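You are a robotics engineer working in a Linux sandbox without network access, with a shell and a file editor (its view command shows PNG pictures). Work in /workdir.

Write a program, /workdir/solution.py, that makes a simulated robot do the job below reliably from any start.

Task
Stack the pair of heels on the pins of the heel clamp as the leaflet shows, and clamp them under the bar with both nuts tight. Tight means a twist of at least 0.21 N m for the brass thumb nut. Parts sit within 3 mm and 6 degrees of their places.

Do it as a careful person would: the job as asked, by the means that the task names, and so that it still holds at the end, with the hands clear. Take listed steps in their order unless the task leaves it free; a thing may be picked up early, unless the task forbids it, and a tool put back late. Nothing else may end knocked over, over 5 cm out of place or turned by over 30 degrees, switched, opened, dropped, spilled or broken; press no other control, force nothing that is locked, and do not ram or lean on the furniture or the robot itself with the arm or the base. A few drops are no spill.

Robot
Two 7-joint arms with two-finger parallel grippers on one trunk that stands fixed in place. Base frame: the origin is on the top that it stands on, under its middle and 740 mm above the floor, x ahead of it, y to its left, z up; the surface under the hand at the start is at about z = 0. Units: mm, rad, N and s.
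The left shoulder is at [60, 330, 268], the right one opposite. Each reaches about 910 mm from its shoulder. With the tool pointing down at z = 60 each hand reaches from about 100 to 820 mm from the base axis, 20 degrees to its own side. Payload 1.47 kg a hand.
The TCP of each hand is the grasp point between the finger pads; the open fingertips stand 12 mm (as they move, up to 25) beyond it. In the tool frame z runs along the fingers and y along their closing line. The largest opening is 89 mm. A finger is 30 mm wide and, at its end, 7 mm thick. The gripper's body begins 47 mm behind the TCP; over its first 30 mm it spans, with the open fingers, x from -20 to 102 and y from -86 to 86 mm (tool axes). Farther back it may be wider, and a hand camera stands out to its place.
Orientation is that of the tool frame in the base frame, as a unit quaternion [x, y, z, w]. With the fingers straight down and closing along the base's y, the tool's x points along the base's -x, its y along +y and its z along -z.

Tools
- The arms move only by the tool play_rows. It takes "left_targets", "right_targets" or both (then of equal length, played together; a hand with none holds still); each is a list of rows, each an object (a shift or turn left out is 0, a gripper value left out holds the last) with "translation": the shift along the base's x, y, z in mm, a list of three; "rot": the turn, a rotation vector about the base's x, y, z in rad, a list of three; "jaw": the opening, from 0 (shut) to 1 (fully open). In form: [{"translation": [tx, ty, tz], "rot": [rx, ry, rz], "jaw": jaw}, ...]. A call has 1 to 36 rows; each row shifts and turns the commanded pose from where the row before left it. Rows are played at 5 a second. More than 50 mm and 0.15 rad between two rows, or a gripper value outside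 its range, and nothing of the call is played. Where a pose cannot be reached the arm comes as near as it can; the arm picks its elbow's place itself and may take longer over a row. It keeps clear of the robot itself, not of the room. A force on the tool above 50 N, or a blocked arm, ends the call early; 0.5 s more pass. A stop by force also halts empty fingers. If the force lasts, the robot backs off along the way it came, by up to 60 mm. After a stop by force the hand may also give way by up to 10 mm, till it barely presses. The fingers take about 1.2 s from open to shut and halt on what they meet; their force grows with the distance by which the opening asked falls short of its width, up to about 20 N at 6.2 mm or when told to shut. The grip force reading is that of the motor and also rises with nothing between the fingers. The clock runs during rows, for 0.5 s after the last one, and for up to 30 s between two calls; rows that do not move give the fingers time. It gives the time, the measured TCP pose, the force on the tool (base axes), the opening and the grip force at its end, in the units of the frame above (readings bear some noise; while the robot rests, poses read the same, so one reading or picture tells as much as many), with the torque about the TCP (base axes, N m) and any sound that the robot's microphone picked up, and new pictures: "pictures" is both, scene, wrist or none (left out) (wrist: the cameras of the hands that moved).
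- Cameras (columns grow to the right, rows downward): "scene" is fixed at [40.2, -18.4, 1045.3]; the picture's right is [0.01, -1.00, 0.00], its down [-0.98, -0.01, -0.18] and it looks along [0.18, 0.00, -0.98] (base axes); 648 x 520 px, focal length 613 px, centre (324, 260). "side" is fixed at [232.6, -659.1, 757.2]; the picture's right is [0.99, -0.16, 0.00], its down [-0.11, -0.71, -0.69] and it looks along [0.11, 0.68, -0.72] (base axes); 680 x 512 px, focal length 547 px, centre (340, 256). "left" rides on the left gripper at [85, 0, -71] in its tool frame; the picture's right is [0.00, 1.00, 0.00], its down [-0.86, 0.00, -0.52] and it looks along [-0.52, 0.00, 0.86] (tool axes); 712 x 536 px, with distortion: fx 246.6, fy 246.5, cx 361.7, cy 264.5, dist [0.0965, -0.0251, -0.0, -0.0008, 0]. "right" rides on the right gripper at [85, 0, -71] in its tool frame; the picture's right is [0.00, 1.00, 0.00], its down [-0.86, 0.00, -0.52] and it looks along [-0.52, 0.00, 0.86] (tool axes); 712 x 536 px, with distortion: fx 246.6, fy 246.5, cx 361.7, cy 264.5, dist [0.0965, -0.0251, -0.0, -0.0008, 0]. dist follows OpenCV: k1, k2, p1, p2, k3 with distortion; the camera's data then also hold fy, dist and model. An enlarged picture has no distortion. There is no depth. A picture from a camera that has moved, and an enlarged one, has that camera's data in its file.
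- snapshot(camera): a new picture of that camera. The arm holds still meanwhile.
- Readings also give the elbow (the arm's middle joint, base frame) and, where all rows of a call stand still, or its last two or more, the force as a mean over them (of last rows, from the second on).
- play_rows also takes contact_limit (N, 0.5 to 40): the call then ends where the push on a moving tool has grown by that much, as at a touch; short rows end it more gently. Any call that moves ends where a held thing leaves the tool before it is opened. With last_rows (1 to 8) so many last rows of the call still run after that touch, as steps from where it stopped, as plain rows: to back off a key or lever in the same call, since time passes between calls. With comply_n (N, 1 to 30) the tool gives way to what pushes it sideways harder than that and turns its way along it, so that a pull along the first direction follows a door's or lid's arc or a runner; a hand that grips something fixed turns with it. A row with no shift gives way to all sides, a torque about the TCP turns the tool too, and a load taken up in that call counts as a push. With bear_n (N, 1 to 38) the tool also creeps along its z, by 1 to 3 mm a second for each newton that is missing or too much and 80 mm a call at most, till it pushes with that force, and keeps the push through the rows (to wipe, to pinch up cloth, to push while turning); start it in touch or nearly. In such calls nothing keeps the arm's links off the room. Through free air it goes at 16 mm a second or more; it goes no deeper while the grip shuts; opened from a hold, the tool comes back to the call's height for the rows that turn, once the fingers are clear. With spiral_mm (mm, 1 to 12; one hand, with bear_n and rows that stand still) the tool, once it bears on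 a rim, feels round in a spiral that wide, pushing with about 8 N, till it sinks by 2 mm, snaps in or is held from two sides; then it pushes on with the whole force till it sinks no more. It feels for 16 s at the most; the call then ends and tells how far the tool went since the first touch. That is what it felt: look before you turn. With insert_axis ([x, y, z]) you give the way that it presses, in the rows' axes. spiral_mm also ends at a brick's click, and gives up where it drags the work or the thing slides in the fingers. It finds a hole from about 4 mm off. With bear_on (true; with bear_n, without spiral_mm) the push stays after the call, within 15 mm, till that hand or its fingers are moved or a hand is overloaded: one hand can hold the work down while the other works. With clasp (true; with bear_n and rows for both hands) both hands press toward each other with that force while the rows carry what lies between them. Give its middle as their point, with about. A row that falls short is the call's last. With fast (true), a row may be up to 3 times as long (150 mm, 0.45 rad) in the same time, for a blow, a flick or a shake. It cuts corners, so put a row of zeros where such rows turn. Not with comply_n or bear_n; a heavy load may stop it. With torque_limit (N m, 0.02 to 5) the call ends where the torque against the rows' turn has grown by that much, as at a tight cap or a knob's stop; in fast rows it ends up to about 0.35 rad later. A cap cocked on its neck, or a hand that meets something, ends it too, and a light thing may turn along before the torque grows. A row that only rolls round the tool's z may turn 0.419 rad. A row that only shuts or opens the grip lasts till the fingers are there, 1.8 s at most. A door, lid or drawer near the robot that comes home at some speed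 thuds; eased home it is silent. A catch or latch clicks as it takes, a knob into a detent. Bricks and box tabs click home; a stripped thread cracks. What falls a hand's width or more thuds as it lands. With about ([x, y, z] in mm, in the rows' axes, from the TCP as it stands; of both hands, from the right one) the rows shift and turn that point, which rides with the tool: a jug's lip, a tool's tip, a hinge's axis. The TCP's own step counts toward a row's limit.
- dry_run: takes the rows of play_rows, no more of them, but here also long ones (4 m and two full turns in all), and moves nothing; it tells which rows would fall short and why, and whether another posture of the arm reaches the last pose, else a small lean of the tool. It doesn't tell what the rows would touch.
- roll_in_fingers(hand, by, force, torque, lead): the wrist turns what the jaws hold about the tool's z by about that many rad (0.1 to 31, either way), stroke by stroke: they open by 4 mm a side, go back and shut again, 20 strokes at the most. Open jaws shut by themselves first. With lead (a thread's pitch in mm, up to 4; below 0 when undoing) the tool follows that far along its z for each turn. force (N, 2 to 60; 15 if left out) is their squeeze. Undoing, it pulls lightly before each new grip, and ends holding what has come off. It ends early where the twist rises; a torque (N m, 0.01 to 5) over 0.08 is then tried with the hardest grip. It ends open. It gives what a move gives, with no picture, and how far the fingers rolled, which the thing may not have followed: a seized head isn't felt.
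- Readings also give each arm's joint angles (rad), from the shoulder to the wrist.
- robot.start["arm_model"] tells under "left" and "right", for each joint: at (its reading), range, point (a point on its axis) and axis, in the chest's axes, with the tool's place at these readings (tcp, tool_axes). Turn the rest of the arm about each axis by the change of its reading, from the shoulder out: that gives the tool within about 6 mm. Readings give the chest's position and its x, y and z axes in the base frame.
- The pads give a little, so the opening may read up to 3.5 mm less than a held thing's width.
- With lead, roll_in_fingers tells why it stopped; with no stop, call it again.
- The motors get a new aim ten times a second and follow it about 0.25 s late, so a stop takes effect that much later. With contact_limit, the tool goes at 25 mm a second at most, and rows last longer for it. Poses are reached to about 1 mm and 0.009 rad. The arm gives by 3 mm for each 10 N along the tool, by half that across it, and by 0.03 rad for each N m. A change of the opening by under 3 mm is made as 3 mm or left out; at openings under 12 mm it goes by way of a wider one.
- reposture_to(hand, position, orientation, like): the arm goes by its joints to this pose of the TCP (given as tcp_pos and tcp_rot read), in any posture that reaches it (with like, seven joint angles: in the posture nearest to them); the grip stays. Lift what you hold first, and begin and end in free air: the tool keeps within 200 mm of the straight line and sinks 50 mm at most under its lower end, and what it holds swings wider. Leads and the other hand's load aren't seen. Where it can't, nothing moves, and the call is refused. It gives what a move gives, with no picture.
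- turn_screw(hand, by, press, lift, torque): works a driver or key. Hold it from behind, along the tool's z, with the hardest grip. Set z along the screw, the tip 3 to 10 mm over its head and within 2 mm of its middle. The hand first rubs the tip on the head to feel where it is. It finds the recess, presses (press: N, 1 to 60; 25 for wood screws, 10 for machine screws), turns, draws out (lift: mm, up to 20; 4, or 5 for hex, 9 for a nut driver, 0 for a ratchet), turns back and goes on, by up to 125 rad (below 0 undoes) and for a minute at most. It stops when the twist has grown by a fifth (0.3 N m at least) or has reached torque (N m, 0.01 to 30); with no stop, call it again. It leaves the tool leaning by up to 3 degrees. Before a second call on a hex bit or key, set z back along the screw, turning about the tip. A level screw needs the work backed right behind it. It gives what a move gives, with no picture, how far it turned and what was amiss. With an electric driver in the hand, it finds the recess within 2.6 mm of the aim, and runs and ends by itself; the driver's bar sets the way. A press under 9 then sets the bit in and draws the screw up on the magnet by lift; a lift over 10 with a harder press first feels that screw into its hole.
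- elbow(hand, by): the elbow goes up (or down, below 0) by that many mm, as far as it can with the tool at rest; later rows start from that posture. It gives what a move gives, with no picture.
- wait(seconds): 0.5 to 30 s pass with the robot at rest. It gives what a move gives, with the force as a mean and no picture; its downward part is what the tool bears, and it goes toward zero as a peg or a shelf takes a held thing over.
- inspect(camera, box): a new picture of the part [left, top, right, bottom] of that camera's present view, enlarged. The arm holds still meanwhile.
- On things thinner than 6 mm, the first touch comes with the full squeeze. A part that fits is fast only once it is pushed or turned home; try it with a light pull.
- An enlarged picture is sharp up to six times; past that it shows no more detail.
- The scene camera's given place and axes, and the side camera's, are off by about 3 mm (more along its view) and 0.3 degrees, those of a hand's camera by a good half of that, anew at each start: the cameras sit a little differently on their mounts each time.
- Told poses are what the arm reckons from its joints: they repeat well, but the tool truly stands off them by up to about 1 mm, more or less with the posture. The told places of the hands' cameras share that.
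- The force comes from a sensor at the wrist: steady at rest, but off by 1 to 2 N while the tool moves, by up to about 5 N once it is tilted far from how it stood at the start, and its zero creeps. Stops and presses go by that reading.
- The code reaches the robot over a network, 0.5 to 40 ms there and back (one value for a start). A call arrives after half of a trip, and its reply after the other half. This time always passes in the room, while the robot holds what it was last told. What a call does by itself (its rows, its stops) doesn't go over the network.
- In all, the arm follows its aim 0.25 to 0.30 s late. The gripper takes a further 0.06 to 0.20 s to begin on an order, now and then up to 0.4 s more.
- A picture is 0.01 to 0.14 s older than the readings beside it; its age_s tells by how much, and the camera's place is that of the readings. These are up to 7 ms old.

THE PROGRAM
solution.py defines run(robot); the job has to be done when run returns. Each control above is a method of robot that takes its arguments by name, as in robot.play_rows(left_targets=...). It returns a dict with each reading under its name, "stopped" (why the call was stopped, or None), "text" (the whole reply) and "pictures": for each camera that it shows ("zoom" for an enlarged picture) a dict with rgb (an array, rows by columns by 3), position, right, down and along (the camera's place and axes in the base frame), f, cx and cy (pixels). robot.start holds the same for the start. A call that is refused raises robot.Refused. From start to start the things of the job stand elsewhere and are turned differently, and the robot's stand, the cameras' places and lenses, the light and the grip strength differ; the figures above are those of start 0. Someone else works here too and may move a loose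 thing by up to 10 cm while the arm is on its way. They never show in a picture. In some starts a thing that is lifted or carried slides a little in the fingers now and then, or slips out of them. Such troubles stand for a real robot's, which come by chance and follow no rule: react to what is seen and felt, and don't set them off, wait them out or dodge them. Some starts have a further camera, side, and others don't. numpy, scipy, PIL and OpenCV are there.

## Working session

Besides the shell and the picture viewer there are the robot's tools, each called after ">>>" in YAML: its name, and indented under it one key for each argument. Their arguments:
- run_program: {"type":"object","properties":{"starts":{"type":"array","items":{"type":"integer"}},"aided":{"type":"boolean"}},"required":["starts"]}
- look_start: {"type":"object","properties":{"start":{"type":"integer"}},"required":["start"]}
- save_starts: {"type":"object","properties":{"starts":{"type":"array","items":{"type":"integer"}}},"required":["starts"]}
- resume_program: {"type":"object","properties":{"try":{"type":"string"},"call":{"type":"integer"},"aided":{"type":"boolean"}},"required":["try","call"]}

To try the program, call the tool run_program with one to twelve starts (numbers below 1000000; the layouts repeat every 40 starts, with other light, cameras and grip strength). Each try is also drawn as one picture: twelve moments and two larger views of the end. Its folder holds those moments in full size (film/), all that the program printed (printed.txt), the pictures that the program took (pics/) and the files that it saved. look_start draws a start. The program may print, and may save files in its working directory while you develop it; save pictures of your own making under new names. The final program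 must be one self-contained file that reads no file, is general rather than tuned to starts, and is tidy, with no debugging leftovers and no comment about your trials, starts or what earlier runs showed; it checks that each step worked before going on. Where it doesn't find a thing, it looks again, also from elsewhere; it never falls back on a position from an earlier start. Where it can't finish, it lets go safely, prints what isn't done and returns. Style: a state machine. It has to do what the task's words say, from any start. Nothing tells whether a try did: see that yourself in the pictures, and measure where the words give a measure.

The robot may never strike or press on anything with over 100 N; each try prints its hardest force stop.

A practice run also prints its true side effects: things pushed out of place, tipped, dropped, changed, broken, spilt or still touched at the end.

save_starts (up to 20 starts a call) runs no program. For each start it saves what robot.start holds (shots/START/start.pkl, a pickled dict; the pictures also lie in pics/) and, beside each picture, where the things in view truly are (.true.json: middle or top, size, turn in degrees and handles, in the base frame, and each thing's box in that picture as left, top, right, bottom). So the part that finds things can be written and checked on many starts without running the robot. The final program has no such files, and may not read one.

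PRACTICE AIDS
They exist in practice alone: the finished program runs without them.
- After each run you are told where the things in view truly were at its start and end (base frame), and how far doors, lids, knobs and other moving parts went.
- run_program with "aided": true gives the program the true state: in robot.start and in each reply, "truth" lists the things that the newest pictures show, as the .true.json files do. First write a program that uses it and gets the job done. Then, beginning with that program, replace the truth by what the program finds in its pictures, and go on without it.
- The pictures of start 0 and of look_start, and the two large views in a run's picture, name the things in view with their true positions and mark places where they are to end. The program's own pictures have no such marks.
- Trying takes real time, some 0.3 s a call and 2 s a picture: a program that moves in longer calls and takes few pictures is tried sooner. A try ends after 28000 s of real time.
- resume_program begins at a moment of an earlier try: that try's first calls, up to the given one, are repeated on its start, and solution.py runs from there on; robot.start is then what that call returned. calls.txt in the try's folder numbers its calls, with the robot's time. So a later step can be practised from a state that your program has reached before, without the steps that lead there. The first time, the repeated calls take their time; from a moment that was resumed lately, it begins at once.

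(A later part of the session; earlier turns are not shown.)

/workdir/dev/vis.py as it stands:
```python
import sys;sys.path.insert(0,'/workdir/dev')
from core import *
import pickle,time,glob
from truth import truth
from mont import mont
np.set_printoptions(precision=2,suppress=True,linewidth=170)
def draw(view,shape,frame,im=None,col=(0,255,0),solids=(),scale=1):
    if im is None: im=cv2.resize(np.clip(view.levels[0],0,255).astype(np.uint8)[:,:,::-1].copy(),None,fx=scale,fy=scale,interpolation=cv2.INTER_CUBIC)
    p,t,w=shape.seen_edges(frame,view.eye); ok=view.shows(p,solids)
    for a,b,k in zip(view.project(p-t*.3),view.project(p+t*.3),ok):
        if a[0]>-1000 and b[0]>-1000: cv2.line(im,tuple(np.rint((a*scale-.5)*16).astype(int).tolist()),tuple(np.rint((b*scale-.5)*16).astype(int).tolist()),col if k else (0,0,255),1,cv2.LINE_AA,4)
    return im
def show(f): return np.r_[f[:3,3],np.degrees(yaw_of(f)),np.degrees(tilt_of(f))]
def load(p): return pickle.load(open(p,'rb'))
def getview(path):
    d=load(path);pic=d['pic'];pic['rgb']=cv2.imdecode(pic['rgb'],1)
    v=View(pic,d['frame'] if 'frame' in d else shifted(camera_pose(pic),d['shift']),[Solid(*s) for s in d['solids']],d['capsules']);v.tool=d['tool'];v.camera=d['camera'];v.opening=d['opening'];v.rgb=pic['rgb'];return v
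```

>>> run_program:
  starts: [323,344,350,363,371,374,379,382]

```text
start 323: the program ran to its end; ended at 988 s after 613 calls; force stops 0; side effects: none; picture: runs/037_start323/film.png
truly, at the start (base frame, mm): heel clamp middle [278.0, -283.0, 32.0], turned 86.0 degrees; wide heel lift middle [207.0, -54.0, 12.0], turned 5.0 degrees; wide heel lift middle [430.0, 28.0, 9.0], turned -93.0 degrees; medium heel lift middle [377.0, -74.0, 12.0], turned -94.0 degrees; medium heel lift middle [323.0, 34.0, 12.0], turned 167.0 degrees; narrow heel lift middle [288.0, -75.0, 12.0], turned -86.0 degrees; narrow heel lift middle [198.0, 16.0, 12.0], turned -82.0 degrees; rubber heel tip middle [174.0, -311.0, 4.0], turned 25.0 degrees; rubber heel tip middle [376.0, -464.0, 12.0], turned -83.0 degrees; clamp bar middle [171.0, -608.0, 13.0], turned -157.0 degrees; brass thumb nut middle [346.0, -534.0, 17.0], turned 180.0 degrees; brass thumb nut middle [327.0, -583.0, 17.0], turned -64.0 degrees; heel leaflet middle [543.0, -290.0, 133.0], turned -90.0 degrees; clamp parts board middle [293.0, -530.0, 4.0], turned -90.0 degrees; lift board middle [288.0, -29.0, 4.0], turned -89.0 degrees; yellow cloth middle [357.0, -779.0, 16.0], its own corners [[312.0, -783.0, 19.0], [338.0, -894.0, 1.0], [311.0, -731.0, 11.0], [391.0, -708.0, 5.0]], 23% lying open
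truly, at the end (base frame, mm): heel clamp middle [277.0, -283.0, 32.0], turned 86.0 degrees; wide heel lift middle [270.0, -327.0, 18.0], turned 86.0 degrees; wide heel lift middle [277.0, -239.0, 18.0], turned 86.0 degrees; medium heel lift middle [271.0, -327.0, 26.0], turned 86.0 degrees; medium heel lift middle [278.0, -239.0, 26.0], turned 86.0 degrees; narrow heel lift middle [273.0, -327.0, 34.0], turned 87.0 degrees; narrow heel lift middle [279.0, -240.0, 34.0], turned 86.0 degrees; rubber heel tip middle [274.0, -327.0, 42.0], turned 86.0 degrees; rubber heel tip middle [280.0, -239.0, 42.0], turned 85.0 degrees; clamp bar middle [277.0, -283.0, 51.0], turned -94.0 degrees; brass thumb nut middle [269.0, -388.0, 65.0], turned 171.0 degrees; brass thumb nut middle [284.0, -178.0, 65.0], turned 93.0 degrees; heel leaflet middle [543.0, -290.0, 133.0], turned -90.0 degrees
Setback: the left arm was stopped on its way (stopped (left hand): the held thing left the tool; the commanded pose is now the measured one).
DROP bar [-16.04  16.79  95.77   0.04   0.21]
Setback: the bar has slipped out of the fingers.
DROP bar [25.44  4.56 96.31  0.12  0.12]
Setback: the bar has slipped out of the fingers.
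Setback: the bar does not lie as it seemed to.
Setback: the thumb nut does not lie as it seemed to.
DROP thumb nut [96.98 11.14 95.91 -0.09  0.1 ]
Setback: the thumb nut has slipped out of the fingers.
A nut is tight, with a twist of 0.34 N m.
Setback: the thumb nut does not lie as it seemed to.
A nut is tight, with a twist of 0.35 N m.
The heels are stacked and clamped.

start 344: the program ran to its end; ended at 1146 s after 668 calls; force stops 0; side effects: none; picture: runs/037_start344/film.png
truly, at the start (base frame, mm): heel clamp middle [296.0, 58.0, 32.0], turned 173.0 degrees; wide heel lift middle [171.0, 188.0, 12.0], turned 35.0 degrees; wide heel lift middle [376.0, 328.0, 12.0], turned 52.0 degrees; medium heel lift middle [364.0, 220.0, 12.0], turned -92.0 degrees; medium heel lift middle [261.0, 295.0, 12.0], turned 97.0 degrees; narrow heel lift middle [292.0, 200.0, 12.0], turned -98.0 degrees; narrow heel lift middle [170.0, 303.0, 12.0], turned -9.0 degrees; rubber heel tip middle [147.0, -99.0, 4.0], turned -143.0 degrees; rubber heel tip middle [262.0, -207.0, 12.0], turned -162.0 degrees; clamp bar middle [382.0, -300.0, 13.0], turned 15.0 degrees; brass thumb nut middle [188.0, -255.0, 17.0], turned -111.0 degrees; brass thumb nut middle [401.0, -191.0, 17.0], turned -90.0 degrees; heel leaflet middle [543.0, 10.0, 133.0], turned -90.0 degrees; lift board middle [274.0, 261.0, 4.0], turned -87.0 degrees; clamp parts board middle [293.0, -228.0, 4.0], turned -90.0 degrees
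truly, at the end (base frame, mm): heel clamp middle [295.0, 59.0, 32.0], turned 173.0 degrees; wide heel lift middle [251.0, 61.0, 18.0], turned 173.0 degrees; wide heel lift middle [338.0, 50.0, 18.0], turned 173.0 degrees; medium heel lift middle [252.0, 61.0, 26.0], turned 173.0 degrees; medium heel lift middle [339.0, 51.0, 26.0], turned -7.0 degrees; narrow heel lift middle [339.0, 52.0, 34.0], turned 173.0 degrees; narrow heel lift middle [252.0, 63.0, 34.0], turned 174.0 degrees; rubber heel tip middle [252.0, 64.0, 42.0], turned 174.0 degrees; rubber heel tip middle [339.0, 54.0, 42.0], turned 173.0 degrees; clamp bar middle [295.0, 58.0, 51.0], turned 173.0 degrees; brass thumb nut middle [191.0, 71.0, 65.0], turned 149.0 degrees; brass thumb nut middle [399.0, 46.0, 65.0], turned 177.0 degrees
DROP wide lift [ 12.07 -51.79  96.15   0.19   0.3 ]
Setback: the wide lift has slipped out of the fingers.
DROP medium lift [-64.57   2.69  95.83  -0.14   0.12]
Setback: the medium lift has slipped out of the fingers.
Setback: the right arm was stopped on its way (stopped (right hand): the held thing left the tool; the commanded pose is now the measured one).
DROP rubber tip [ 20.18 -33.44  95.66  -0.03   0.32]
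Setback: the rubber tip has slipped out of the fingers.
Setback: the rubber tip does not lie as it seemed to.
Setback: the rubber tip does not lie as it seemed to.
Setback: the rubber tip does not lie as it seemed to.
Setback: the rubber tip is not where it was.
A nut is tight, with a twist of 0.34 N m.
A nut is tight, with a twist of 0.37 N m.
The heels are stacked and clamped.

start 350: the program ran to its end; ended at 916 s after 570 calls; force stops 0; side effects: none; picture: runs/037_start350/film.png
truly, at the start (base frame, mm): heel clamp middle [216.0, 1.0, 32.0], turned -90.0 degrees; wide heel lift middle [170.0, 210.0, 11.0], turned 12.0 degrees; wide heel lift middle [412.0, 296.0, 12.0], turned 171.0 degrees; medium heel lift middle [394.0, 215.0, 12.0], turned 0.0 degrees; medium heel lift middle [288.0, 262.0, 12.0], turned 5.0 degrees; narrow heel lift middle [300.0, 195.0, 12.0], turned -84.0 degrees; narrow heel lift middle [180.0, 299.0, 12.0], turned 176.0 degrees; rubber heel tip middle [93.0, -196.0, 4.0], turned 111.0 degrees; rubber heel tip middle [282.0, -226.0, 12.0], turned -109.0 degrees; clamp bar middle [294.0, -284.0, 13.0], turned -2.0 degrees; brass thumb nut middle [344.0, -242.0, 17.0], turned -23.0 degrees; brass thumb nut middle [365.0, -183.0, 17.0], turned -24.0 degrees; heel leaflet middle [543.0, 10.0, 133.0], turned -90.0 degrees; lift board middle [299.0, 241.0, 4.0], turned -87.0 degrees; clamp parts board middle [296.0, -239.0, 4.0], turned -92.0 degrees
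truly, at the end (base frame, mm): heel clamp middle [216.0, 1.0, 32.0], turned -89.0 degrees; wide heel lift middle [220.0, -43.0, 18.0], turned -89.0 degrees; wide heel lift middle [219.0, 45.0, 18.0], turned -89.0 degrees; medium heel lift middle [219.0, -42.0, 26.0], turned 91.0 degrees; medium heel lift middle [218.0, 45.0, 26.0], turned 90.0 degrees; narrow heel lift middle [216.0, 46.0, 34.0], turned -89.0 degrees; narrow heel lift middle [218.0, -43.0, 34.0], turned -89.0 degrees; rubber heel tip middle [216.0, 45.0, 42.0], turned -89.0 degrees; rubber heel tip middle [217.0, -43.0, 42.0], turned -90.0 degrees; clamp bar middle [216.0, 1.0, 51.0], turned 91.0 degrees; brass thumb nut middle [215.0, 106.0, 65.0], turned -113.0 degrees; brass thumb nut middle [217.0, -104.0, 65.0], turned -141.0 degrees
Setback: the left arm was stopped on its way (stopped (left hand): the held thing left the tool; the commanded pose is now the measured one).
DROP medium lift [ 70.16 -40.84  96.27  -0.06   0.15]
Setback: the medium lift has slipped out of the fingers.
DROP medium lift [112.07  16.91  96.14   0.19   0.26]
Setback: the medium lift has slipped out of the fingers.
DROP narrow lift [30.95 39.96 95.24  0.04  0.04]
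Setback: the narrow lift has slipped out of the fingers.
DROP narrow lift [87.67 45.06 95.11  0.1   0.25]
Setback: the narrow lift has slipped out of the fingers.
A nut is tight, with a twist of 0.36 N m.
A nut is tight, with a twist of 0.34 N m.
The heels are stacked and clamped.

start 363: the program ran to its end; ended at 995 s after 604 calls; force stops 0; side effects: none; picture: runs/037_start363/film.png
truly, at the start (base frame, mm): heel clamp middle [277.0, -283.0, 32.0], turned 86.0 degrees; wide heel lift middle [206.0, -54.0, 12.0], turned 5.0 degrees; wide heel lift middle [430.0, 28.0, 9.0], turned -93.0 degrees; medium heel lift middle [377.0, -74.0, 12.0], turned -94.0 degrees; medium heel lift middle [323.0, 34.0, 12.0], turned 167.0 degrees; narrow heel lift middle [288.0, -75.0, 12.0], turned -86.0 degrees; narrow heel lift middle [198.0, 16.0, 12.0], turned -82.0 degrees; rubber heel tip middle [174.0, -312.0, 4.0], turned 25.0 degrees; rubber heel tip middle [376.0, -464.0, 12.0], turned -83.0 degrees; clamp bar middle [171.0, -608.0, 13.0], turned -157.0 degrees; brass thumb nut middle [346.0, -534.0, 17.0], turned 180.0 degrees; brass thumb nut middle [327.0, -583.0, 17.0], turned -64.0 degrees; lift board middle [288.0, -29.0, 4.0], turned -89.0 degrees; heel leaflet middle [543.0, -290.0, 133.0], turned -90.0 degrees; clamp parts board middle [293.0, -530.0, 4.0], turned -90.0 degrees
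truly, at the end (base frame, mm): heel clamp middle [278.0, -284.0, 32.0], turned 86.0 degrees; wide heel lift middle [272.0, -327.0, 18.0], turned 87.0 degrees; wide heel lift middle [278.0, -240.0, 18.0], turned 87.0 degrees; medium heel lift middle [279.0, -239.0, 26.0], turned -94.0 degrees; medium heel lift middle [274.0, -328.0, 26.0], turned 87.0 degrees; narrow heel lift middle [275.0, -328.0, 34.0], turned 86.0 degrees; narrow heel lift middle [280.0, -240.0, 34.0], turned 86.0 degrees; rubber heel tip middle [282.0, -240.0, 42.0], turned 86.0 degrees; rubber heel tip middle [276.0, -328.0, 42.0], turned 86.0 degrees; clamp bar middle [279.0, -284.0, 51.0], turned -93.0 degrees; brass thumb nut middle [285.0, -179.0, 65.0], turned -121.0 degrees; brass thumb nut middle [271.0, -388.0, 65.0], turned -58.0 degrees; heel leaflet middle [543.0, -290.0, 133.0], turned -90.0 degrees
DROP wide lift [ 68.9  -23.83  96.39   0.24   0.21]
Setback: the wide lift has slipped out of the fingers.
Setback: the left arm was stopped on its way (stopped (left hand): the held thing left the tool; the commanded pose is now the measured one).
DROP wide lift [-43.25  32.46  95.71  -0.13   0.25]
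Setback: the wide lift has slipped out of the fingers.
Setback: the wide lift is not where it was.
DROP medium lift [ 52.71 -36.03  95.88   0.08   0.03]
Setback: the medium lift has slipped out of the fingers.
Setback: the left arm was stopped on its way (stopped (left hand): the held thing left the tool; the commanded pose is now the measured one).
A nut is tight, with a twist of 0.39 N m.
Setback: the thumb nut does not lie as it seemed to.
Setback: the right hand did not get where it should (stopped in row 6 (right hand): the held thing left the tool; the commanded pose is now the measured one).
A nut is tight, with a twist of 0.35 N m.
The heels are stacked and clamped.

start 371: the program ran to its end; ended at 978 s after 574 calls; force stops 0; side effects: none; picture: runs/037_start371/film.png
truly, at the start (base frame, mm): heel clamp middle [246.0, -173.0, 32.0], turned -6.0 degrees; wide heel lift middle [165.0, -57.0, 12.0], turned 99.0 degrees; wide heel lift middle [376.0, 64.0, 12.0], turned -78.0 degrees; medium heel lift middle [381.0, -36.0, 12.0], turned -95.0 degrees; medium heel lift middle [293.0, 56.0, 12.0], turned -98.0 degrees; narrow heel lift middle [302.0, -54.0, 12.0], turned 161.0 degrees; narrow heel lift middle [178.0, 67.0, 12.0], turned -89.0 degrees; rubber heel tip middle [156.0, -396.0, 9.0], turned 48.0 degrees; rubber heel tip middle [255.0, -434.0, 12.0], turned -100.0 degrees; clamp bar middle [205.0, -555.0, 13.0], turned -163.0 degrees; brass thumb nut middle [380.0, -397.0, 9.0], turned 26.0 degrees; brass thumb nut middle [387.0, -488.0, 17.0], turned -179.0 degrees; lift board middle [293.0, 10.0, 4.0], turned -90.0 degrees; heel leaflet middle [543.0, -279.0, 133.0], turned -89.0 degrees; clamp parts board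 middle [287.0, -483.0, 4.0], turned -89.0 degrees; yellow cloth middle [357.0, -729.0, 16.0], its own corners [[312.0, -733.0, 19.0], [338.0, -844.0, 1.0], [311.0, -681.0, 11.0], [391.0, -658.0, 5.0]], 23% lying open
truly, at the end (base frame, mm): heel clamp middle [246.0, -173.0, 32.0], turned -6.0 degrees; wide heel lift middle [290.0, -174.0, 18.0], turned -6.0 degrees; wide heel lift middle [202.0, -165.0, 18.0], turned -6.0 degrees; medium heel lift middle [202.0, -166.0, 26.0], turned -6.0 degrees; medium heel lift middle [289.0, -176.0, 26.0], turned -6.0 degrees; narrow heel lift middle [202.0, -168.0, 34.0], turned -6.0 degrees; narrow heel lift middle [289.0, -177.0, 34.0], turned -6.0 degrees; rubber heel tip middle [202.0, -168.0, 42.0], turned -6.0 degrees; rubber heel tip middle [290.0, -178.0, 42.0], turned -7.0 degrees; clamp bar middle [246.0, -172.0, 51.0], turned -6.0 degrees; brass thumb nut middle [350.0, -185.0, 65.0], turned -1.0 degrees; brass thumb nut middle [141.0, -161.0, 65.0], turned 148.0 degrees; heel leaflet middle [543.0, -279.0, 133.0], turned -89.0 degrees
DROP wide lift [ 64.39 -19.12  96.83   0.29   0.29]
Setback: the wide lift has slipped out of the fingers.
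DROP wide lift [ 40.   -40.18  96.94  -0.19   0.12]
Setback: the wide lift has slipped out of the fingers.
Setback: the bar does not lie as it seemed to.
A nut is tight, with a twist of 0.34 N m.
Setback: the thumb nut does not lie as it seemed to.
Setback: the thumb nut is not where it was.
A nut is tight, with a twist of 0.33 N m.
The heels are stacked and clamped.

start 374: the program ran to its end; ended at 1190 s after 720 calls; force stops 0; side effects: none; picture: runs/037_start374/film.png
truly, at the start (base frame, mm): heel clamp middle [204.0, -195.0, 32.0], turned -174.0 degrees; wide heel lift middle [147.0, -1.0, 11.0], turned 52.0 degrees; wide heel lift middle [400.0, 74.0, 12.0], turned 85.0 degrees; medium heel lift middle [367.0, 1.0, 12.0], turned -103.0 degrees; medium heel lift middle [292.0, 103.0, 12.0], turned -106.0 degrees; narrow heel lift middle [285.0, 31.0, 12.0], turned -91.0 degrees; narrow heel lift middle [172.0, 159.0, 12.0], turned -102.0 degrees; rubber heel tip middle [160.0, -302.0, 4.0], turned -168.0 degrees; rubber heel tip middle [266.0, -405.0, 12.0], turned -95.0 degrees; clamp bar middle [223.0, -486.0, 13.0], turned -171.0 degrees; brass thumb nut middle [335.0, -386.0, 17.0], turned -159.0 degrees; brass thumb nut middle [387.0, -473.0, 17.0], turned 62.0 degrees; heel leaflet middle [544.0, -191.0, 133.0], turned -92.0 degrees; clamp parts board middle [288.0, -443.0, 4.0], turned -90.0 degrees; yellow cloth middle [356.0, -679.0, 16.0], its own corners [[312.0, -683.0, 19.0], [338.0, -794.0, 1.0], [311.0, -631.0, 11.0], [391.0, -608.0, 5.0]], 23% lying open; lift board middle [286.0, 58.0, 4.0], turned -98.0 degrees
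truly, at the end (base frame, mm): heel clamp middle [204.0, -195.0, 32.0], turned -174.0 degrees; wide heel lift middle [160.0, -203.0, 18.0], turned -174.0 degrees; wide heel lift middle [248.0, -194.0, 18.0], turned -174.0 degrees; medium heel lift middle [247.0, -194.0, 26.0], turned -174.0 degrees; medium heel lift middle [160.0, -202.0, 26.0], turned -174.0 degrees; narrow heel lift middle [160.0, -201.0, 34.0], turned -174.0 degrees; narrow heel lift middle [247.0, -192.0, 34.0], turned -174.0 degrees; rubber heel tip middle [161.0, -199.0, 42.0], turned -175.0 degrees; rubber heel tip middle [248.0, -191.0, 42.0], turned -174.0 degrees; clamp bar middle [204.0, -195.0, 51.0], turned 6.0 degrees; brass thumb nut middle [308.0, -185.0, 65.0], turned -178.0 degrees; brass thumb nut middle [99.0, -206.0, 65.0], turned -127.0 degrees
DROP wide lift [-56.95 -40.76  96.27  -0.04   0.32]
Setback: the wide lift has slipped out of the fingers.
DROP narrow lift [51.98 23.85 95.46 -0.15  0.18]
Setback: the narrow lift has slipped out of the fingers.
Setback: the rubber tip does not lie as it seemed to.
Setback: the rubber tip does not lie as it seemed to.
A nut is tight, with a twist of 0.34 N m.
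DROP thumb nut [ 107.28  -59.31   95.61 -179.83    0.23]
Setback: the thumb nut has slipped out of the fingers.
A nut is tight, with a twist of 0.34 N m.
The heels are stacked and clamped.

start 379: the program ran to its end; ended at 1171 s after 693 calls; force stops 0; side effects: none; picture: runs/037_start379/film.png
truly, at the start (base frame, mm): heel clamp middle [286.0, -209.0, 32.0], turned -3.0 degrees; wide heel lift middle [221.0, -75.0, 12.0], turned 111.0 degrees; wide heel lift middle [405.0, 37.0, 12.0], turned 118.0 degrees; medium heel lift middle [390.0, -49.0, 12.0], turned -93.0 degrees; medium heel lift middle [300.0, 40.0, 12.0], turned -96.0 degrees; narrow heel lift middle [301.0, -52.0, 12.0], turned -85.0 degrees; narrow heel lift middle [210.0, 38.0, 12.0], turned -81.0 degrees; rubber heel tip middle [95.0, -428.0, 4.0], turned -158.0 degrees; rubber heel tip middle [271.0, -443.0, 12.0], turned -95.0 degrees; clamp bar middle [359.0, -522.0, 13.0], turned 10.0 degrees; brass thumb nut middle [401.0, -384.0, 14.0], turned -7.0 degrees; brass thumb nut middle [401.0, -443.0, 17.0], turned -90.0 degrees; clamp parts board middle [293.0, -480.0, 4.0], turned -90.0 degrees; heel leaflet middle [543.0, -240.0, 133.0], turned -90.0 degrees; lift board middle [301.0, -6.0, 4.0], turned -88.0 degrees; yellow cloth middle [357.0, -729.0, 16.0], its own corners [[312.0, -733.0, 19.0], [338.0, -844.0, 1.0], [311.0, -681.0, 11.0], [391.0, -658.0, 5.0]], 23% lying open
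truly, at the end (base frame, mm): heel clamp middle [286.0, -208.0, 32.0], turned -2.0 degrees; wide heel lift middle [242.0, -203.0, 18.0], turned -2.0 degrees; wide heel lift middle [331.0, -207.0, 18.0], turned -3.0 degrees; medium heel lift middle [243.0, -204.0, 26.0], turned -2.0 degrees; medium heel lift middle [331.0, -208.0, 26.0], turned -3.0 degrees; narrow heel lift middle [242.0, -206.0, 34.0], turned -2.0 degrees; narrow heel lift middle [330.0, -210.0, 34.0], turned -2.0 degrees; rubber heel tip middle [242.0, -207.0, 42.0], turned -3.0 degrees; rubber heel tip middle [330.0, -211.0, 42.0], turned -3.0 degrees; clamp bar middle [287.0, -208.0, 51.0], turned -3.0 degrees; brass thumb nut middle [181.0, -204.0, 65.0], turned -87.0 degrees; brass thumb nut middle [391.0, -213.0, 65.0], turned -92.0 degrees; heel leaflet middle [543.0, -240.0, 133.0], turned -90.0 degrees
DROP wide lift [ 6.84 -9.04 96.67 -0.23  0.21]
Setback: the wide lift has slipped out of the fingers.
DROP medium lift [18.03 47.77 95.35 -0.13  0.16]
Setback: the medium lift has slipped out of the fingers.
DROP rubber tip [-36.02  24.77  96.57   0.01   0.02]
Setback: the rubber tip has slipped out of the fingers.
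DROP rubber tip [-98.24  27.2   95.87  -0.18   0.04]
Setback: the rubber tip has slipped out of the fingers.
A nut is tight, with a twist of 0.37 N m.
A nut is tight, with a twist of 0.34 N m.
The heels are stacked and clamped.

start 382: the program ran to its end; ended at 1595 s after 573 calls; force stops 0; side effects: none; picture: runs/037_start382/film.png
truly, at the start (base frame, mm): heel clamp middle [201.0, 3.0, 32.0], turned 55.0 degrees; wide heel lift middle [193.0, 192.0, 12.0], turned -6.0 degrees; wide heel lift middle [377.0, 314.0, 12.0], turned -85.0 degrees; medium heel lift middle [374.0, 211.0, 12.0], turned 124.0 degrees; medium heel lift middle [288.0, 311.0, 12.0], turned -96.0 degrees; narrow heel lift middle [289.0, 220.0, 12.0], turned -85.0 degrees; narrow heel lift middle [198.0, 310.0, 12.0], turned -81.0 degrees; rubber heel tip middle [185.0, -217.0, 12.0], turned 151.0 degrees; rubber heel tip middle [271.0, -193.0, 12.0], turned -95.0 degrees; clamp bar middle [293.0, -275.0, 13.0], turned 0.0 degrees; brass thumb nut middle [390.0, -161.0, 17.0], turned 117.0 degrees; brass thumb nut middle [432.0, -229.0, 12.0], turned 155.0 degrees; heel leaflet middle [545.0, 24.0, 133.0], turned -90.0 degrees; lift board middle [289.0, 266.0, 4.0], turned -88.0 degrees; clamp parts board middle [293.0, -230.0, 4.0], turned -90.0 degrees
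truly, at the end (base frame, mm): heel clamp middle [201.0, 3.0, 32.0], turned 55.0 degrees; wide heel lift middle [224.0, 41.0, 18.0], turned 55.0 degrees; wide heel lift middle [173.0, -31.0, 18.0], turned 55.0 degrees; medium heel lift middle [174.0, -32.0, 26.0], turned 55.0 degrees; medium heel lift middle [224.0, 40.0, 26.0], turned 56.0 degrees; narrow heel lift middle [175.0, -32.0, 34.0], turned 55.0 degrees; narrow heel lift middle [225.0, 39.0, 34.0], turned 56.0 degrees; rubber heel tip middle [226.0, 38.0, 42.0], turned 56.0 degrees; rubber heel tip middle [210.0, -84.0, 24.0], turned 62.0 degrees; clamp bar middle [293.0, -275.0, 13.0], turned 0.0 degrees; brass thumb nut middle [390.0, -161.0, 17.0], turned 117.0 degrees; brass thumb nut middle [432.0, -229.0, 12.0], turned 155.0 degrees
Setback: the wide lift is not where it was.
Setback: the wide lift is not where it was.
Setback: the wide lift does not lie as it seemed to.
Setback: the wide lift is not where it was.
Setback: the medium lift does not lie as it seemed to.
Setback: the medium lift is not where it was.
DROP rubber tip [-68.    -9.79  95.67  -0.2    0.09]
Setback: the rubber tip has slipped out of the fingers.
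Setback: the rubber tip is not where it was.
Setback: the rubber tip is not where it was.
Setback: the fingers did not get hold of the rubber tip.
Setback: the left hand did not get where it should (out of reach).
Setback: the rubber tip is not where it was.
Setback: the rubber tip is not where it was.
Setback: the rubber tip is not where it was.
Setback: the rubber tip is not where it was.
Setback: the rubber tip is not where it was.
Setback: the rubber tip is not where it was.
Not done: 1 x rubber tip, 1 x bar, 2 x thumb nut.
```

```bash
cd /workdir; grep -v "^   c[0-9]" runs/037_start382/log.txt | cut -c1-200 | sed -n 1,400p | awk '/DROP/||f{f=1} {print}' | grep -n "" | sed -n 40,120p; echo ......; grep -v "^   c[0-9]" runs/037_start382/log.txt | cut -c1-200 | tail -110
```

```text
40:   fit wide lift v[25] [193.33 187.62   8.05  -6.08   0.24] sup0.91 seen1.00 moved[-1.34  0.48 -0.02] 0.1
41:   fit wide lift v[26] [192.95 187.84   7.97  -6.12   0.22] sup0.91 seen1.00 moved[-0.38  0.22 -0.07] 0.1
42:== grasp c32 t55.2 cpu34 wide lift 
43:== carry c37 t64.0 cpu34 wide lift 
44:== align c38 t66.3 cpu34 wide lift 
45:   fit wide lift v[27] [227.14  37.83  95.4   54.74   0.19] sup0.94 seen0.86 moved[-0.19 -0.12 -0.72] 0.2
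46:   fit assembly v[28] [201.37   3.06   0.02  54.97   0.05] sup0.74 seen0.52 moved[-0.44  0.51  0.02] 0.06
47:   fit wide lift v[29] [226.81  39.28  46.68  55.14   0.07] sup0.90 seen0.86 moved[-0.02 -0.02 -0.02] 0.1
48:   fit assembly v[30] [201.23   3.2   -0.12  54.93   0.03] sup0.79 seen0.59 moved[-0.13  0.14 -0.12] 0.05
49:== insert c43 t68.0 cpu35 wide lift 
50:== check c47 t78.2 cpu35 wide lift 
51:   fit wide lift v[31] [227.32  39.4   13.88  55.03   0.21] sup0.91 seen0.88 moved[ 0.37 -0.2  -0.21] 0.2
52:== choose c48 t78.2 cpu35 wide lift 
53:== choose c48 t78.2 cpu35 wide lift 
54:== examine c48 t78.2 cpu44 wide lift left grip0.0 cost0.3 ASIDE
55:   fit wide lift v[32] [ 188.68 -260.94   31.14  -29.18   55.66] sup0.11 seen1.00 moved[ 0.46 -0.58  1.6 ] 1.4
56:   fit wide lift v[32] [ 199.53 -261.53   35.89   -3.99   61.23] sup0.34 seen0.93 moved[10.84 -0.59  4.75] 119.0
57:!! Setback the wide lift is not where it was
58:== recover c54 t97.0 cpu48 wide lift 
59:== search c54 t97.0 cpu48 wide lift 
60:   fit wide lift v[34] [ 321.99 -127.79    7.69  -90.2     5.35] sup0.40 seen0.82 moved[ 0.12 -0.07  1.78] 1.1
61:   fit wide lift v[34] [ 321.95 -127.9     8.1   -90.19    5.29] sup0.40 seen0.82 moved[-0.04 -0.11  0.41] 0.3
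62:   fit wide lift v[36] [ 259.15 -282.5    38.96  -44.25   66.43] sup0.65 seen0.92 moved[ 0.99 -0.   -0.81] 0.8
63:   fit wide lift v[36] [ 259.19 -282.68   38.59  -44.4    66.39] sup0.45 seen0.93 moved[ 0.05 -0.18 -0.37] 0.1
64:   fit wide lift v[37] [ 315.25 -283.34   37.14  -45.24   66.56] sup0.44 seen0.96 moved[ 0.29  0.04 -1.19] 0.4
65:   fit wide lift v[37] [ 331.35 -279.4    46.42   85.13   66.41] sup0.67 seen0.96 moved[16.1   3.94  9.28] 130.4
66:== choose c63 t114.8 cpu75 wide lift 
67:== examine c63 t114.8 cpu77 wide lift right grip0.0 cost2.8 ASIDE
68:   fit wide lift v[38] [ 330.57 -278.86   45.84   88.07   66.31] sup0.06 seen1.00 moved[-0.77  0.54 -0.58] 6.9
69:   fit wide lift v[38] [ 314.96 -289.93   51.74 -164.92   51.7 ] sup0.59 seen0.83 moved[-15.62 -11.07   5.9 ] 141.1
70:!! Setback the wide lift is not where it was
71:== recover c66 t142.2 cpu81 wide lift 
72:== search c66 t142.2 cpu81 wide lift 
73:   fit wide lift v[40] [ 399.31 -276.97    1.44   89.78    5.37] sup0.48 seen0.68 moved[ 0.53  0.24 -2.18] 2.9
74:   fit wide lift v[40] [ 399.29 -276.95    1.95   89.82    5.13] sup0.48 seen0.68 moved[-0.02  0.02  0.51] 0.2
75:   fit wide lift v[42] [ 262.12 -279.     56.12 -158.33   70.72] sup0.45 seen0.94 moved[ 0.88 -0.63 -2.11] 6.2
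76:   fit wide lift v[42] [ 261.2  -280.3    52.42 -158.02   70.76] sup0.44 seen0.94 moved[-0.92 -1.3  -3.7 ] 0.3
77:   fit wide lift v[43] [ 337.11 -137.79   50.38   -0.16    8.9 ] sup0.38 seen0.70 moved[-0.13  0.36 -0.09] 1.5
78:   fit wide lift v[43] [ 337.11 -137.77   50.27   -0.18    8.98] sup0.38 seen0.70 moved[-0.    0.02 -0.11] 0.3
79:   fit wide lift v[44] [ 224.39 -185.58   47.2  -177.98   30.14] sup0.30 seen1.00 moved[-0.05  0.19 -0.76] 2.9
80:   fit wide lift v[44] [ 224.37 -185.63   46.87 -177.84   28.44] sup0.36 seen0.94 moved[-0.03 -0.05 -0.33] 1.8
81:   fit wide lift v[46] [ 485.58 -218.47   39.19  117.81   59.35] sup0.48 seen0.90 moved[ 0.28 -0.08  0.04] 2.3
82:   fit wide lift v[46] [ 505.03 -226.64   52.89  138.98   59.35] sup0.71 seen0.81 moved[19.45 -8.17 13.7 ] 21.1
83:== choose c78 t186.8 cpu127 wide lift 
84:== examine c78 t186.8 cpu146 wide lift right grip1.0 cost1.9 ASIDE
85:   fit wide lift v[47] [ 504.13 -223.15   57.54  143.95   62.76] sup0.69 seen0.81 moved[-0.9   3.49  4.64] 6.0
86:   fit wide lift v[47] [ 504.23 -223.04   57.33  143.87   62.77] sup0.69 seen0.81 moved[ 0.1   0.11 -0.21] 0.1
87:!! Setback the wide lift does not lie as it seemed to
88:== recover c81 t225.0 cpu149 wide lift 
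89:== choose c81 t225.0 cpu149 wide lift 
90:== examine c81 t225.0 cpu166 wide lift right grip1.0 cost1.7 ASIDE
91:   fit wide lift v[48] [ 504.51 -223.1    56.29  146.14   63.13] sup0.04 seen1.00 moved[ 0.28 -0.06 -1.03] 3.3
92:   fit wide lift v[48] [ 501.22 -217.24   57.91  177.7    34.06] sup0.27 seen0.94 moved[-3.29  5.86  1.61] 75.0
93:!! Setback the wide lift is not where it was
94:== recover c85 t254.1 cpu170 wide lift 
95:== search c85 t254.1 cpu170 wide lift 
96:   fit wide lift v[50] [ 399.45 -179.42    6.31   89.8     1.02] sup0.36 seen0.84 moved[0.52 1.67 1.08] 3.7
97:   fit wide lift v[50] [ 399.61 -178.77    7.38   89.84    1.04] sup0.38 seen0.84 moved[0.16 0.65 1.07] 0.3
98:   fit wide lift v[52] [ 584.21 -208.48   38.34  141.44   62.93] sup0.45 seen0.79 moved[-0.29 -1.88  1.8 ] 0.3
99:   fit wide lift v[52] [ 583.36 -209.63   39.67  141.37   62.89] sup0.46 seen0.78 moved[-0.86 -1.14  1.33] 0.1
100:   fit wide lift v[54] [373.05 312.8    5.96 -85.58   0.85] sup0.85 seen1.00 moved[-1.45 -0.5   0.3 ] 0.8
101:== choose c97 t293.0 cpu219 wide lift 
102:== examine c97 t293.0 cpu220 wide lift left grip0.0 cost2.4
103:   fit wide lift v[55] [373.96 314.33   8.36 -85.39   0.15] sup0.93 seen1.00 moved[ 1.14  2.47 -0.06] 0.8
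104:   fit wide lift v[56] [373.98 313.84   8.15 -85.34   0.28] sup0.94 seen1.00 moved[ 0.02 -0.49 -0.21] 0.2
105:== grasp c103 t327.9 cpu220 wide lift 
106:== carry c108 t337.1 cpu220 wide lift 
107:== align c109 t340.9 cpu220 wide lift 
108:   fit wide lift v[57] [175.41 -32.69  94.93  55.46   0.45] sup0.86 seen0.92 moved[-0.31 -0.25 -0.48] 0.6
109:   fit assembly v[58] [200.41   3.35  -1.18  54.97   0.12] sup0.82 seen0.50 moved[-0.83  0.15 -1.18] 0.13
110:   fit wide lift v[59] [175.18 -33.27  46.62  55.02   0.2 ] sup0.86 seen0.92 moved[ 0.01 -0.02  0.01] 0.1
111:   fit assembly v[60] [200.36   2.52   0.04  55.01   0.01] sup0.82 seen0.56 moved[-0.04 -0.83  0.04] 0.04
112:== insert c114 t342.6 cpu221 wide lift 
113:== check c118 t352.2 cpu221 wide lift 
114:   fit wide lift v[61] [174.89 -34.29  14.12  54.99   0.17] sup0.91 seen0.90 moved[-0.42 -0.34 -0.09] 0.2
115:== choose c119 t352.2 cpu221 wide lift 
116:== choose c119 t352.2 cpu221 wide lift 
117:== examine c119 t352.2 cpu222 medium lift left grip0.0 cost1.2
118:   fit medium lift v[62] [285.61 310.78   8.44 -96.49   0.22] sup0.90 seen1.00 moved[-1.63 -0.18  0.28] 0.2
119:   fit medium lift v[63] [285.62 310.95   8.21 -96.37   0.22] sup0.91 seen1.00 moved[ 0.01  0.17 -0.23] 0.1
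120:== grasp c124 t357.8 cpu222 medium lift 
......
   fit rubber tip v[204] [275.87  71.75  10.97  54.7    0.98] sup0.47 seen0.66 moved[  2.42   5.06 -14.41] 25.6
   fit rubber tip v[205] [171.4  -81.2   50.99  53.66   4.69] sup0.34 seen1.00 moved[1.11 0.54 2.17] 3.3
   fit rubber tip v[205] [171.66 -81.05  52.06  53.34   7.24] sup0.36 seen1.00 moved[0.26 0.15 1.07] 2.6
   fit rubber tip v[206] [ 140.69  -67.7    33.14 -124.47    5.92] sup0.40 seen0.90 moved[0.63 0.38 1.53] 2.3
   fit rubber tip v[206] [ 140.62  -67.7    32.99 -124.49    6.21] sup0.39 seen0.90 moved[-0.07  0.   -0.15] 0.3
   fit rubber tip v[208] [227.6   37.38  39.44  56.61   0.36] sup0.96 seen0.76 moved[-0.87 -2.03 -3.77] 2.2
   fit rubber tip v[209] [279.62  84.09  49.11  54.18  12.96] sup0.42 seen0.90 moved[-0.1  -0.31 -1.43] 6.0
   fit rubber tip v[209] [279.55  83.66  48.04  53.93  15.04] sup0.40 seen0.95 moved[-0.07 -0.43 -1.07] 2.3
   fit rubber tip v[210] [ 252.06  101.57   29.8  -125.46    9.4 ] sup0.41 seen0.86 moved[1.65 3.37 0.29] 14.8
   fit rubber tip v[210] [ 252.23  101.61   30.3  -125.33    9.85] sup0.42 seen0.86 moved[0.16 0.04 0.5 ] 0.6
   fit rubber tip v[212] [227.72  36.12  39.71  56.65   0.89] sup0.86 seen1.00 moved[-2.18  3.01 -5.99] 3.2
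   fit rubber tip v[213] [  32.25  -33.71   48.54 -117.19   35.33] sup0.47 seen0.49 moved[-0.25  0.41 -0.46] 1.2
   fit rubber tip v[213] [  16.27  -37.29   47.26 -107.57   36.8 ] sup0.60 seen0.42 moved[-15.98  -3.58  -1.28] 24.0
   fit rubber tip v[214] [221.07 -86.4   33.68 -99.91  57.  ] sup0.41 seen0.96 moved[-0.35 -0.3   0.59] 1.7
   fit rubber tip v[214] [223.45 -88.38  37.85  71.47  63.63] sup0.52 seen0.73 moved[ 2.37 -1.98  4.17] 175.5
   fit rubber tip v[215] [ 255.65   68.38   47.31 -129.02    8.41] sup0.38 seen0.84 moved[-0.03  0.77 -1.07] 1.3
   fit rubber tip v[215] [ 255.4    68.76   46.62 -129.22    8.44] sup0.39 seen0.80 moved[-0.25  0.38 -0.69] 0.4
   fit rubber tip v[218] [111.81 383.08  50.08  79.28  52.08] sup0.37 seen0.68 moved[ 0.37 -0.83  0.15] 3.2
   fit rubber tip v[218] [ 93.27 374.38  54.73 -71.8   54.89] sup0.55 seen0.30 moved[-18.55  -8.7    4.64] 180.0
   fit rubber tip v[222] [225.63  37.89  43.62  56.21   0.33] sup0.93 seen0.78 moved[ 1.63 -1.1  -4.95] 1.3
== choose c438 t1178.4 cpu745 rubber tip 
== examine c438 t1178.4 cpu745 rubber tip left grip0.0 cost0.7
   fit rubber tip v[223] [226.81  38.17  38.65  56.47   0.35] sup0.96 seen0.77 moved[ 1.18  0.28 -4.96] 0.7
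!! Setback the rubber tip is not where it was
== recover c441 t1197.5 cpu745 rubber tip 
== search c441 t1197.5 cpu745 rubber tip 
   fit rubber tip v[226] [ 243.94   96.46   48.42 -124.83   13.9 ] sup0.41 seen0.94 moved[-1.07  0.37  5.89] 32.8
   fit rubber tip v[226] [242.42  96.01  41.38 146.28  24.11] sup0.45 seen0.95 moved[-1.51 -0.44 -7.04] 95.2
   fit rubber tip v[227] [ 213.38  -26.62   24.91 -149.27   62.27] sup0.41 seen0.64 moved[ 1.1  -0.75 -0.66] 8.3
   fit rubber tip v[227] [ 213.36  -27.43   24.05 -155.44   61.64] sup0.41 seen0.59 moved[-0.02 -0.8  -0.85] 6.1
   fit rubber tip v[229] [226.99  32.37  49.16  56.73   7.85] sup0.73 seen1.00 moved[ 0.12 -0.34  0.96] 1.4
   fit rubber tip v[230] [268.68  56.97  44.05  55.32   4.46] sup0.42 seen0.93 moved[ 0.82 -1.86 -1.14] 32.3
   fit rubber tip v[230] [268.63  56.91  44.22  55.39   4.4 ] sup0.43 seen0.93 moved[-0.05 -0.06  0.17] 0.2
   fit rubber tip v[231] [166.14 -86.21  34.73  53.7    5.86] sup0.37 seen0.91 moved[1.29 0.41 2.89] 2.0
   fit rubber tip v[231] [166.24 -86.1   35.4   53.7    6.93] sup0.37 seen0.93 moved[0.1  0.11 0.67] 1.2
   fit rubber tip v[233] [226.87  38.38  38.87  56.35   0.06] sup0.97 seen0.80 moved[-0.52 -0.88 -3.81] 33.0
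   fit rubber tip v[234] [279.6   83.63  46.62  54.93  15.99] sup0.47 seen0.89 moved[-0.2  -0.03 -2.24] 8.5
   fit rubber tip v[234] [279.72  83.61  46.9   55.04  17.32] sup0.46 seen0.89 moved[ 0.12 -0.02  0.29] 1.4
   fit rubber tip v[235] [ 252.48  102.91   32.4  -125.27    9.19] sup0.39 seen0.86 moved[1.59 4.68 1.51] 15.5
   fit rubber tip v[235] [ 249.48  102.1    22.91 -126.11    6.28] sup0.48 seen0.83 moved[-3.   -0.81 -9.49] 5.9
   fit rubber tip v[237] [227.26  36.05  39.46  56.68   0.89] sup0.87 seen1.00 moved[-1.52  2.48 -4.91] 1.9
   fit rubber tip v[238] [  30.25  -35.78   49.78 -118.23   35.44] sup0.44 seen0.50 moved[-0.46 -1.09  1.05] 2.6
   fit rubber tip v[238] [  15.85  -37.89   47.44 -108.67   37.34] sup0.62 seen0.42 moved[-14.4   -2.11  -2.34] 21.1
   fit rubber tip v[239] [ 219.69  -86.43   30.83 -100.09   57.13] sup0.41 seen0.89 moved[-0.54 -0.09 -0.82] 1.4
   fit rubber tip v[239] [224.28 -87.38  38.01 -21.6   63.7 ] sup0.49 seen0.77 moved[ 4.59 -0.95  7.18] 83.5
   fit rubber tip v[240] [ 246.77   81.78   23.01 -124.45   33.11] sup0.51 seen0.64 moved[ 0.97 -0.87  1.32] 5.0
   fit rubber tip v[240] [ 246.68   85.64   18.85 -131.09   35.18] sup0.56 seen0.46 moved[-0.09  3.86 -4.17] 21.4
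   fit rubber tip v[246] [225.64  37.88  43.58  56.2    0.34] sup0.93 seen0.78 moved[ 1.64 -1.12 -5.  ] 1.3
== choose c474 t1312.8 cpu848 rubber tip 
== examine c474 t1312.8 cpu849 rubber tip left grip0.0 cost0.7
   fit rubber tip v[247] [226.68  38.19  38.41  56.36   0.48] sup0.95 seen0.56 moved[ 1.04  0.31 -5.17] 0.8
!! Setback the rubber tip is not where it was
== recover c477 t1330.7 cpu849 rubber tip 
== search c477 t1330.7 cpu849 rubber tip 
   fit rubber tip v[250] [ 244.53   97.64   28.79 -124.75    1.76] sup0.32 seen0.87 moved[-0.35  0.85  0.08] 1.3
   fit rubber tip v[250] [235.5  100.12  30.71 145.08  46.85] sup0.38 seen0.96 moved[-9.03  2.47  1.92] 99.0
   fit rubber tip v[251] [269.47  78.69  41.91  52.62  15.87] sup0.37 seen1.00 moved[-1.7   0.37 10.76] 15.2
   fit rubber tip v[251] [268.9   78.95  45.09  52.21  19.32] sup0.39 seen0.94 moved[-0.57  0.26  3.18] 4.0
   fit rubber tip v[253] [227.37  32.74  49.2   56.67   7.66] sup0.73 seen1.00 moved[ 0.01 -0.46  1.12] 1.7
   fit rubber tip v[254] [270.82  62.6   32.74  53.57   7.15] sup0.34 seen0.85 moved[ 0.23 -1.51  3.01] 4.1
   fit rubber tip v[254] [274.39  59.74  31.14 143.21  31.95] sup0.41 seen0.84 moved[ 3.57 -2.87 -1.6 ] 93.4
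   fit rubber tip v[255] [166.51 -85.93  34.75  53.77   6.53] sup0.36 seen0.93 moved[1.21 0.31 2.19] 3.5
   fit rubber tip v[255] [166.48 -85.92  34.73  53.77   6.71] sup0.37 seen0.93 moved[-0.03  0.   -0.02] 0.2
   fit rubber tip v[257] [228.44  36.96  39.41  56.58   0.37] sup0.96 seen0.79 moved[-1.1  -2.47 -4.05] 2.7
   fit rubber tip v[258] [280.09  83.63  48.19  54.78   8.59] sup0.40 seen0.88 moved[-0.12 -0.29 -0.98] 4.1
   fit rubber tip v[258] [280.11  83.05  47.    54.5   10.67] sup0.41 seen0.88 moved[ 0.02 -0.58 -1.19] 4.0
   fit rubber tip v[259] [ 256.69  103.11   43.52 -125.75    6.04] sup0.44 seen0.99 moved[ 4.63  4.91 10.33] 13.6
   fit rubber tip v[259] [ 256.8   103.18   43.93 -125.78    6.09] sup0.44 seen0.99 moved[0.11 0.08 0.41] 0.2
   fit rubber tip v[261] [227.13  35.82  39.19  56.7    0.85] sup0.86 seen1.00 moved[-1.54  2.58 -5.08] 2.0
   fit rubber tip v[262] [  31.82  -34.36   49.2  -116.93   33.84] sup0.45 seen0.50 moved[-0.54  0.21  0.16] 2.3
   fit rubber tip v[262] [  17.    -39.     50.04 -112.13   38.81] sup0.56 seen0.45 moved[-14.83  -4.65   0.84] 23.7
   fit rubber tip v[263] [221.63 -86.8   34.96 -99.44  57.88] sup0.41 seen0.93 moved[ 0.78 -0.4   2.5 ] 1.6
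   fit rubber tip v[263] [223.99 -85.12  34.39 -11.4   63.87] sup0.50 seen0.91 moved[ 2.37  1.68 -0.57] 93.4
   fit rubber tip v[264] [ 253.49   70.03   41.07 -131.11    9.65] sup0.41 seen0.74 moved[-1.44  2.76 -6.96] 9.7
   fit rubber tip v[264] [238.83  61.27  61.44 -76.75  56.98] sup0.56 seen0.95 moved[-14.66  -8.76  20.38] 81.6
   fit rubber tip v[270] [225.61  37.91  43.68  56.2    0.34] sup0.94 seen0.79 moved[ 1.61 -1.09 -4.89] 1.3
== choose c510 t1439.8 cpu946 rubber tip 
== examine c510 t1439.8 cpu947 rubber tip left grip0.0 cost0.7
   fit rubber tip v[271] [226.45  38.16  38.54  56.42   0.38] sup0.96 seen0.74 moved[ 0.84  0.25 -5.15] 0.7
!! Setback the rubber tip is not where it was
== recover c513 t1457.1 cpu947 rubber tip 
== search c513 t1457.1 cpu947 rubber tip 
   fit rubber tip v[274] [ 245.47   96.     58.13 -125.43    1.38] sup0.37 seen0.94 moved[-0.1   0.18  4.32] 2.0
   fit rubber tip v[274] [ 245.57   95.84   58.56 -125.44    2.39] sup0.38 seen0.94 moved[ 0.1  -0.16  0.43] 1.8
   fit rubber tip v[276] [227.2   32.7   49.16  56.73   7.8 ] sup0.72 seen1.00 moved[ 0.04 -0.57  1.46] 1.9
   fit rubber tip v[276] [226.46  34.59  35.16  56.88   6.56] sup0.78 seen0.60 moved[ -0.74   1.88 -14.  ] 8.9
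   fit rubber tip v[277] [272.31  64.77  27.14  55.44  11.63] sup0.37 seen0.84 moved[-1.03 -4.51  6.18] 19.0
   fit rubber tip v[277] [276.45  73.23   6.76  55.12   3.51] sup0.51 seen0.65 moved[  4.14   8.46 -20.38] 9.4
   fit rubber tip v[278] [166.29 -85.99  34.05  53.96   6.26] sup0.36 seen0.93 moved[0.95 0.05 0.75] 2.0
   fit rubber tip v[278] [166.51 -85.67  35.81  53.88  12.21] sup0.38 seen0.90 moved[0.22 0.31 1.76] 6.0
   fit rubber tip v[280] [229.21  37.92  38.84  56.42   0.68] sup0.96 seen0.86 moved[ 1.48 -2.18 -4.32] 33.0
   fit rubber tip v[281] [281.14  84.    47.63  54.17  12.33] sup0.40 seen0.89 moved[ 1.64 -0.43 -1.4 ] 5.4
   fit rubber tip v[281] [281.04  83.49  46.38  54.04  15.31] sup0.44 seen0.89 moved[-0.1  -0.5  -1.25] 3.0
   fit rubber tip v[282] [ 252.46   98.86   31.83 -124.23   12.99] sup0.30 seen0.89 moved[1.5  0.16 0.93] 5.9
   fit rubber tip v[282] [ 251.45  101.88   26.6  -124.99   16.51] sup0.37 seen0.89 moved[-1.01  3.02 -5.23] 22.2
   fit rubber tip v[284] [227.31  35.99  39.34  56.62   0.81] sup0.87 seen1.00 moved[-1.5   2.45 -4.76] 2.1
   fit rubber tip v[285] [  28.89  -35.57   49.6  -118.39   34.33] sup0.48 seen0.47 moved[-1.48 -1.03  0.98] 3.5
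   fit rubber tip v[285] [  15.76  -37.77   47.71 -108.6    36.96] sup0.60 seen0.42 moved[-13.13  -2.19  -1.89] 20.3
   fit rubber tip v[286] [222.67 -86.71  37.32 -99.27  57.75] sup0.40 seen0.94 moved[ 0.75 -0.8   3.21] 4.0
   fit rubber tip v[286] [225.84 -85.73  40.58 178.24  62.3 ] sup0.51 seen0.94 moved[3.17 0.98 3.26] 82.9
   fit rubber tip v[287] [ 250.64   78.42   29.36 -129.18    8.59] sup0.41 seen0.73 moved[ 0.46 -0.71  0.  ] 4.6
   fit rubber tip v[287] [ 248.77   76.7    29.71 -127.16   33.71] sup0.49 seen0.65 moved[-1.86 -1.72  0.35] 27.9
   fit rubber tip v[293] [225.62  37.9   43.66  56.2    0.36] sup0.93 seen0.78 moved[ 1.62 -1.1  -4.94] 1.2
== choose c545 t1573.9 cpu1051 rubber tip 
== examine c545 t1573.9 cpu1051 rubber tip left grip0.0 cost0.7
   fit rubber tip v[294] [226.41  38.53  39.01  56.44   0.37] sup0.97 seen0.34 moved[ 0.8   0.62 -4.65] 0.7
!! Setback the rubber tip is not where it was
== give_up c548 t1591.4 cpu1052 rubber tip 
== recover c548 t1591.4 cpu1052 rubber tip 
== finish c548 t1591.4 cpu1052 rubber tip 
```

```bash
cd /workdir; cat dev/sf.py; for r in 350 379; do grep -A1 "== check.*medium" runs/037_start$r/log.txt | cut -c1-150; done
```

```text
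from vis import *
# usage: sf.py run cols n1 n2 ...   draws the logged fit on each view
run=sys.argv[1];F=load(f'runs/{run}/fits.pkl');K={k.name:k for k in (CLAMP,*PARTS)};K['assembly']=CLAMP;ims=[]
for n in sys.argv[3:]:
    v=getview(f'runs/{run}/v{int(n):03d}.pkl');im=v.rgb[:,:,::-1].copy()
    for name,ns,g,f,s in F:
        if ns[-1]==int(n) and name in K and not n.startswith('0'): draw(v,K[name].shape,f,im)
    cv2.putText(im,n,(5,25),0,.9,(255,255,0),2);ims.append(im)
c=int(sys.argv[2]);w=min(712,1800//c);mont(ims,'view/a.png',c,w,w*3//4)
== check c121 t188.5 cpu45 medium lift 
   fit medium lift v[52] [216.12  45.01  22.1  -89.98   0.08] sup0.91 seen0.67 moved[0.33 0.19 0.29] 0.1
--
== check c164 t258.2 cpu54 medium lift 
   fit medium lift v[63] [217.15 -41.64  22.53 -89.1    0.21] sup0.91 seen0.67 moved[-0.06  0.28  0.11] 0.1
== check c127 t201.9 cpu67 medium lift 
   fit medium lift v[55] [ 330.14 -209.92   21.01   -2.9     0.13] sup0.91 seen0.70 moved[ 0.1   0.41 -0.25] 0.2
--
== check c148 t231.3 cpu70 medium lift 
   fit medium lift v[62] [ 242.02 -206.25   21.16   -2.41    0.28] sup0.92 seen0.60 moved[-0.08  0.17 -0.27] 0.5
```

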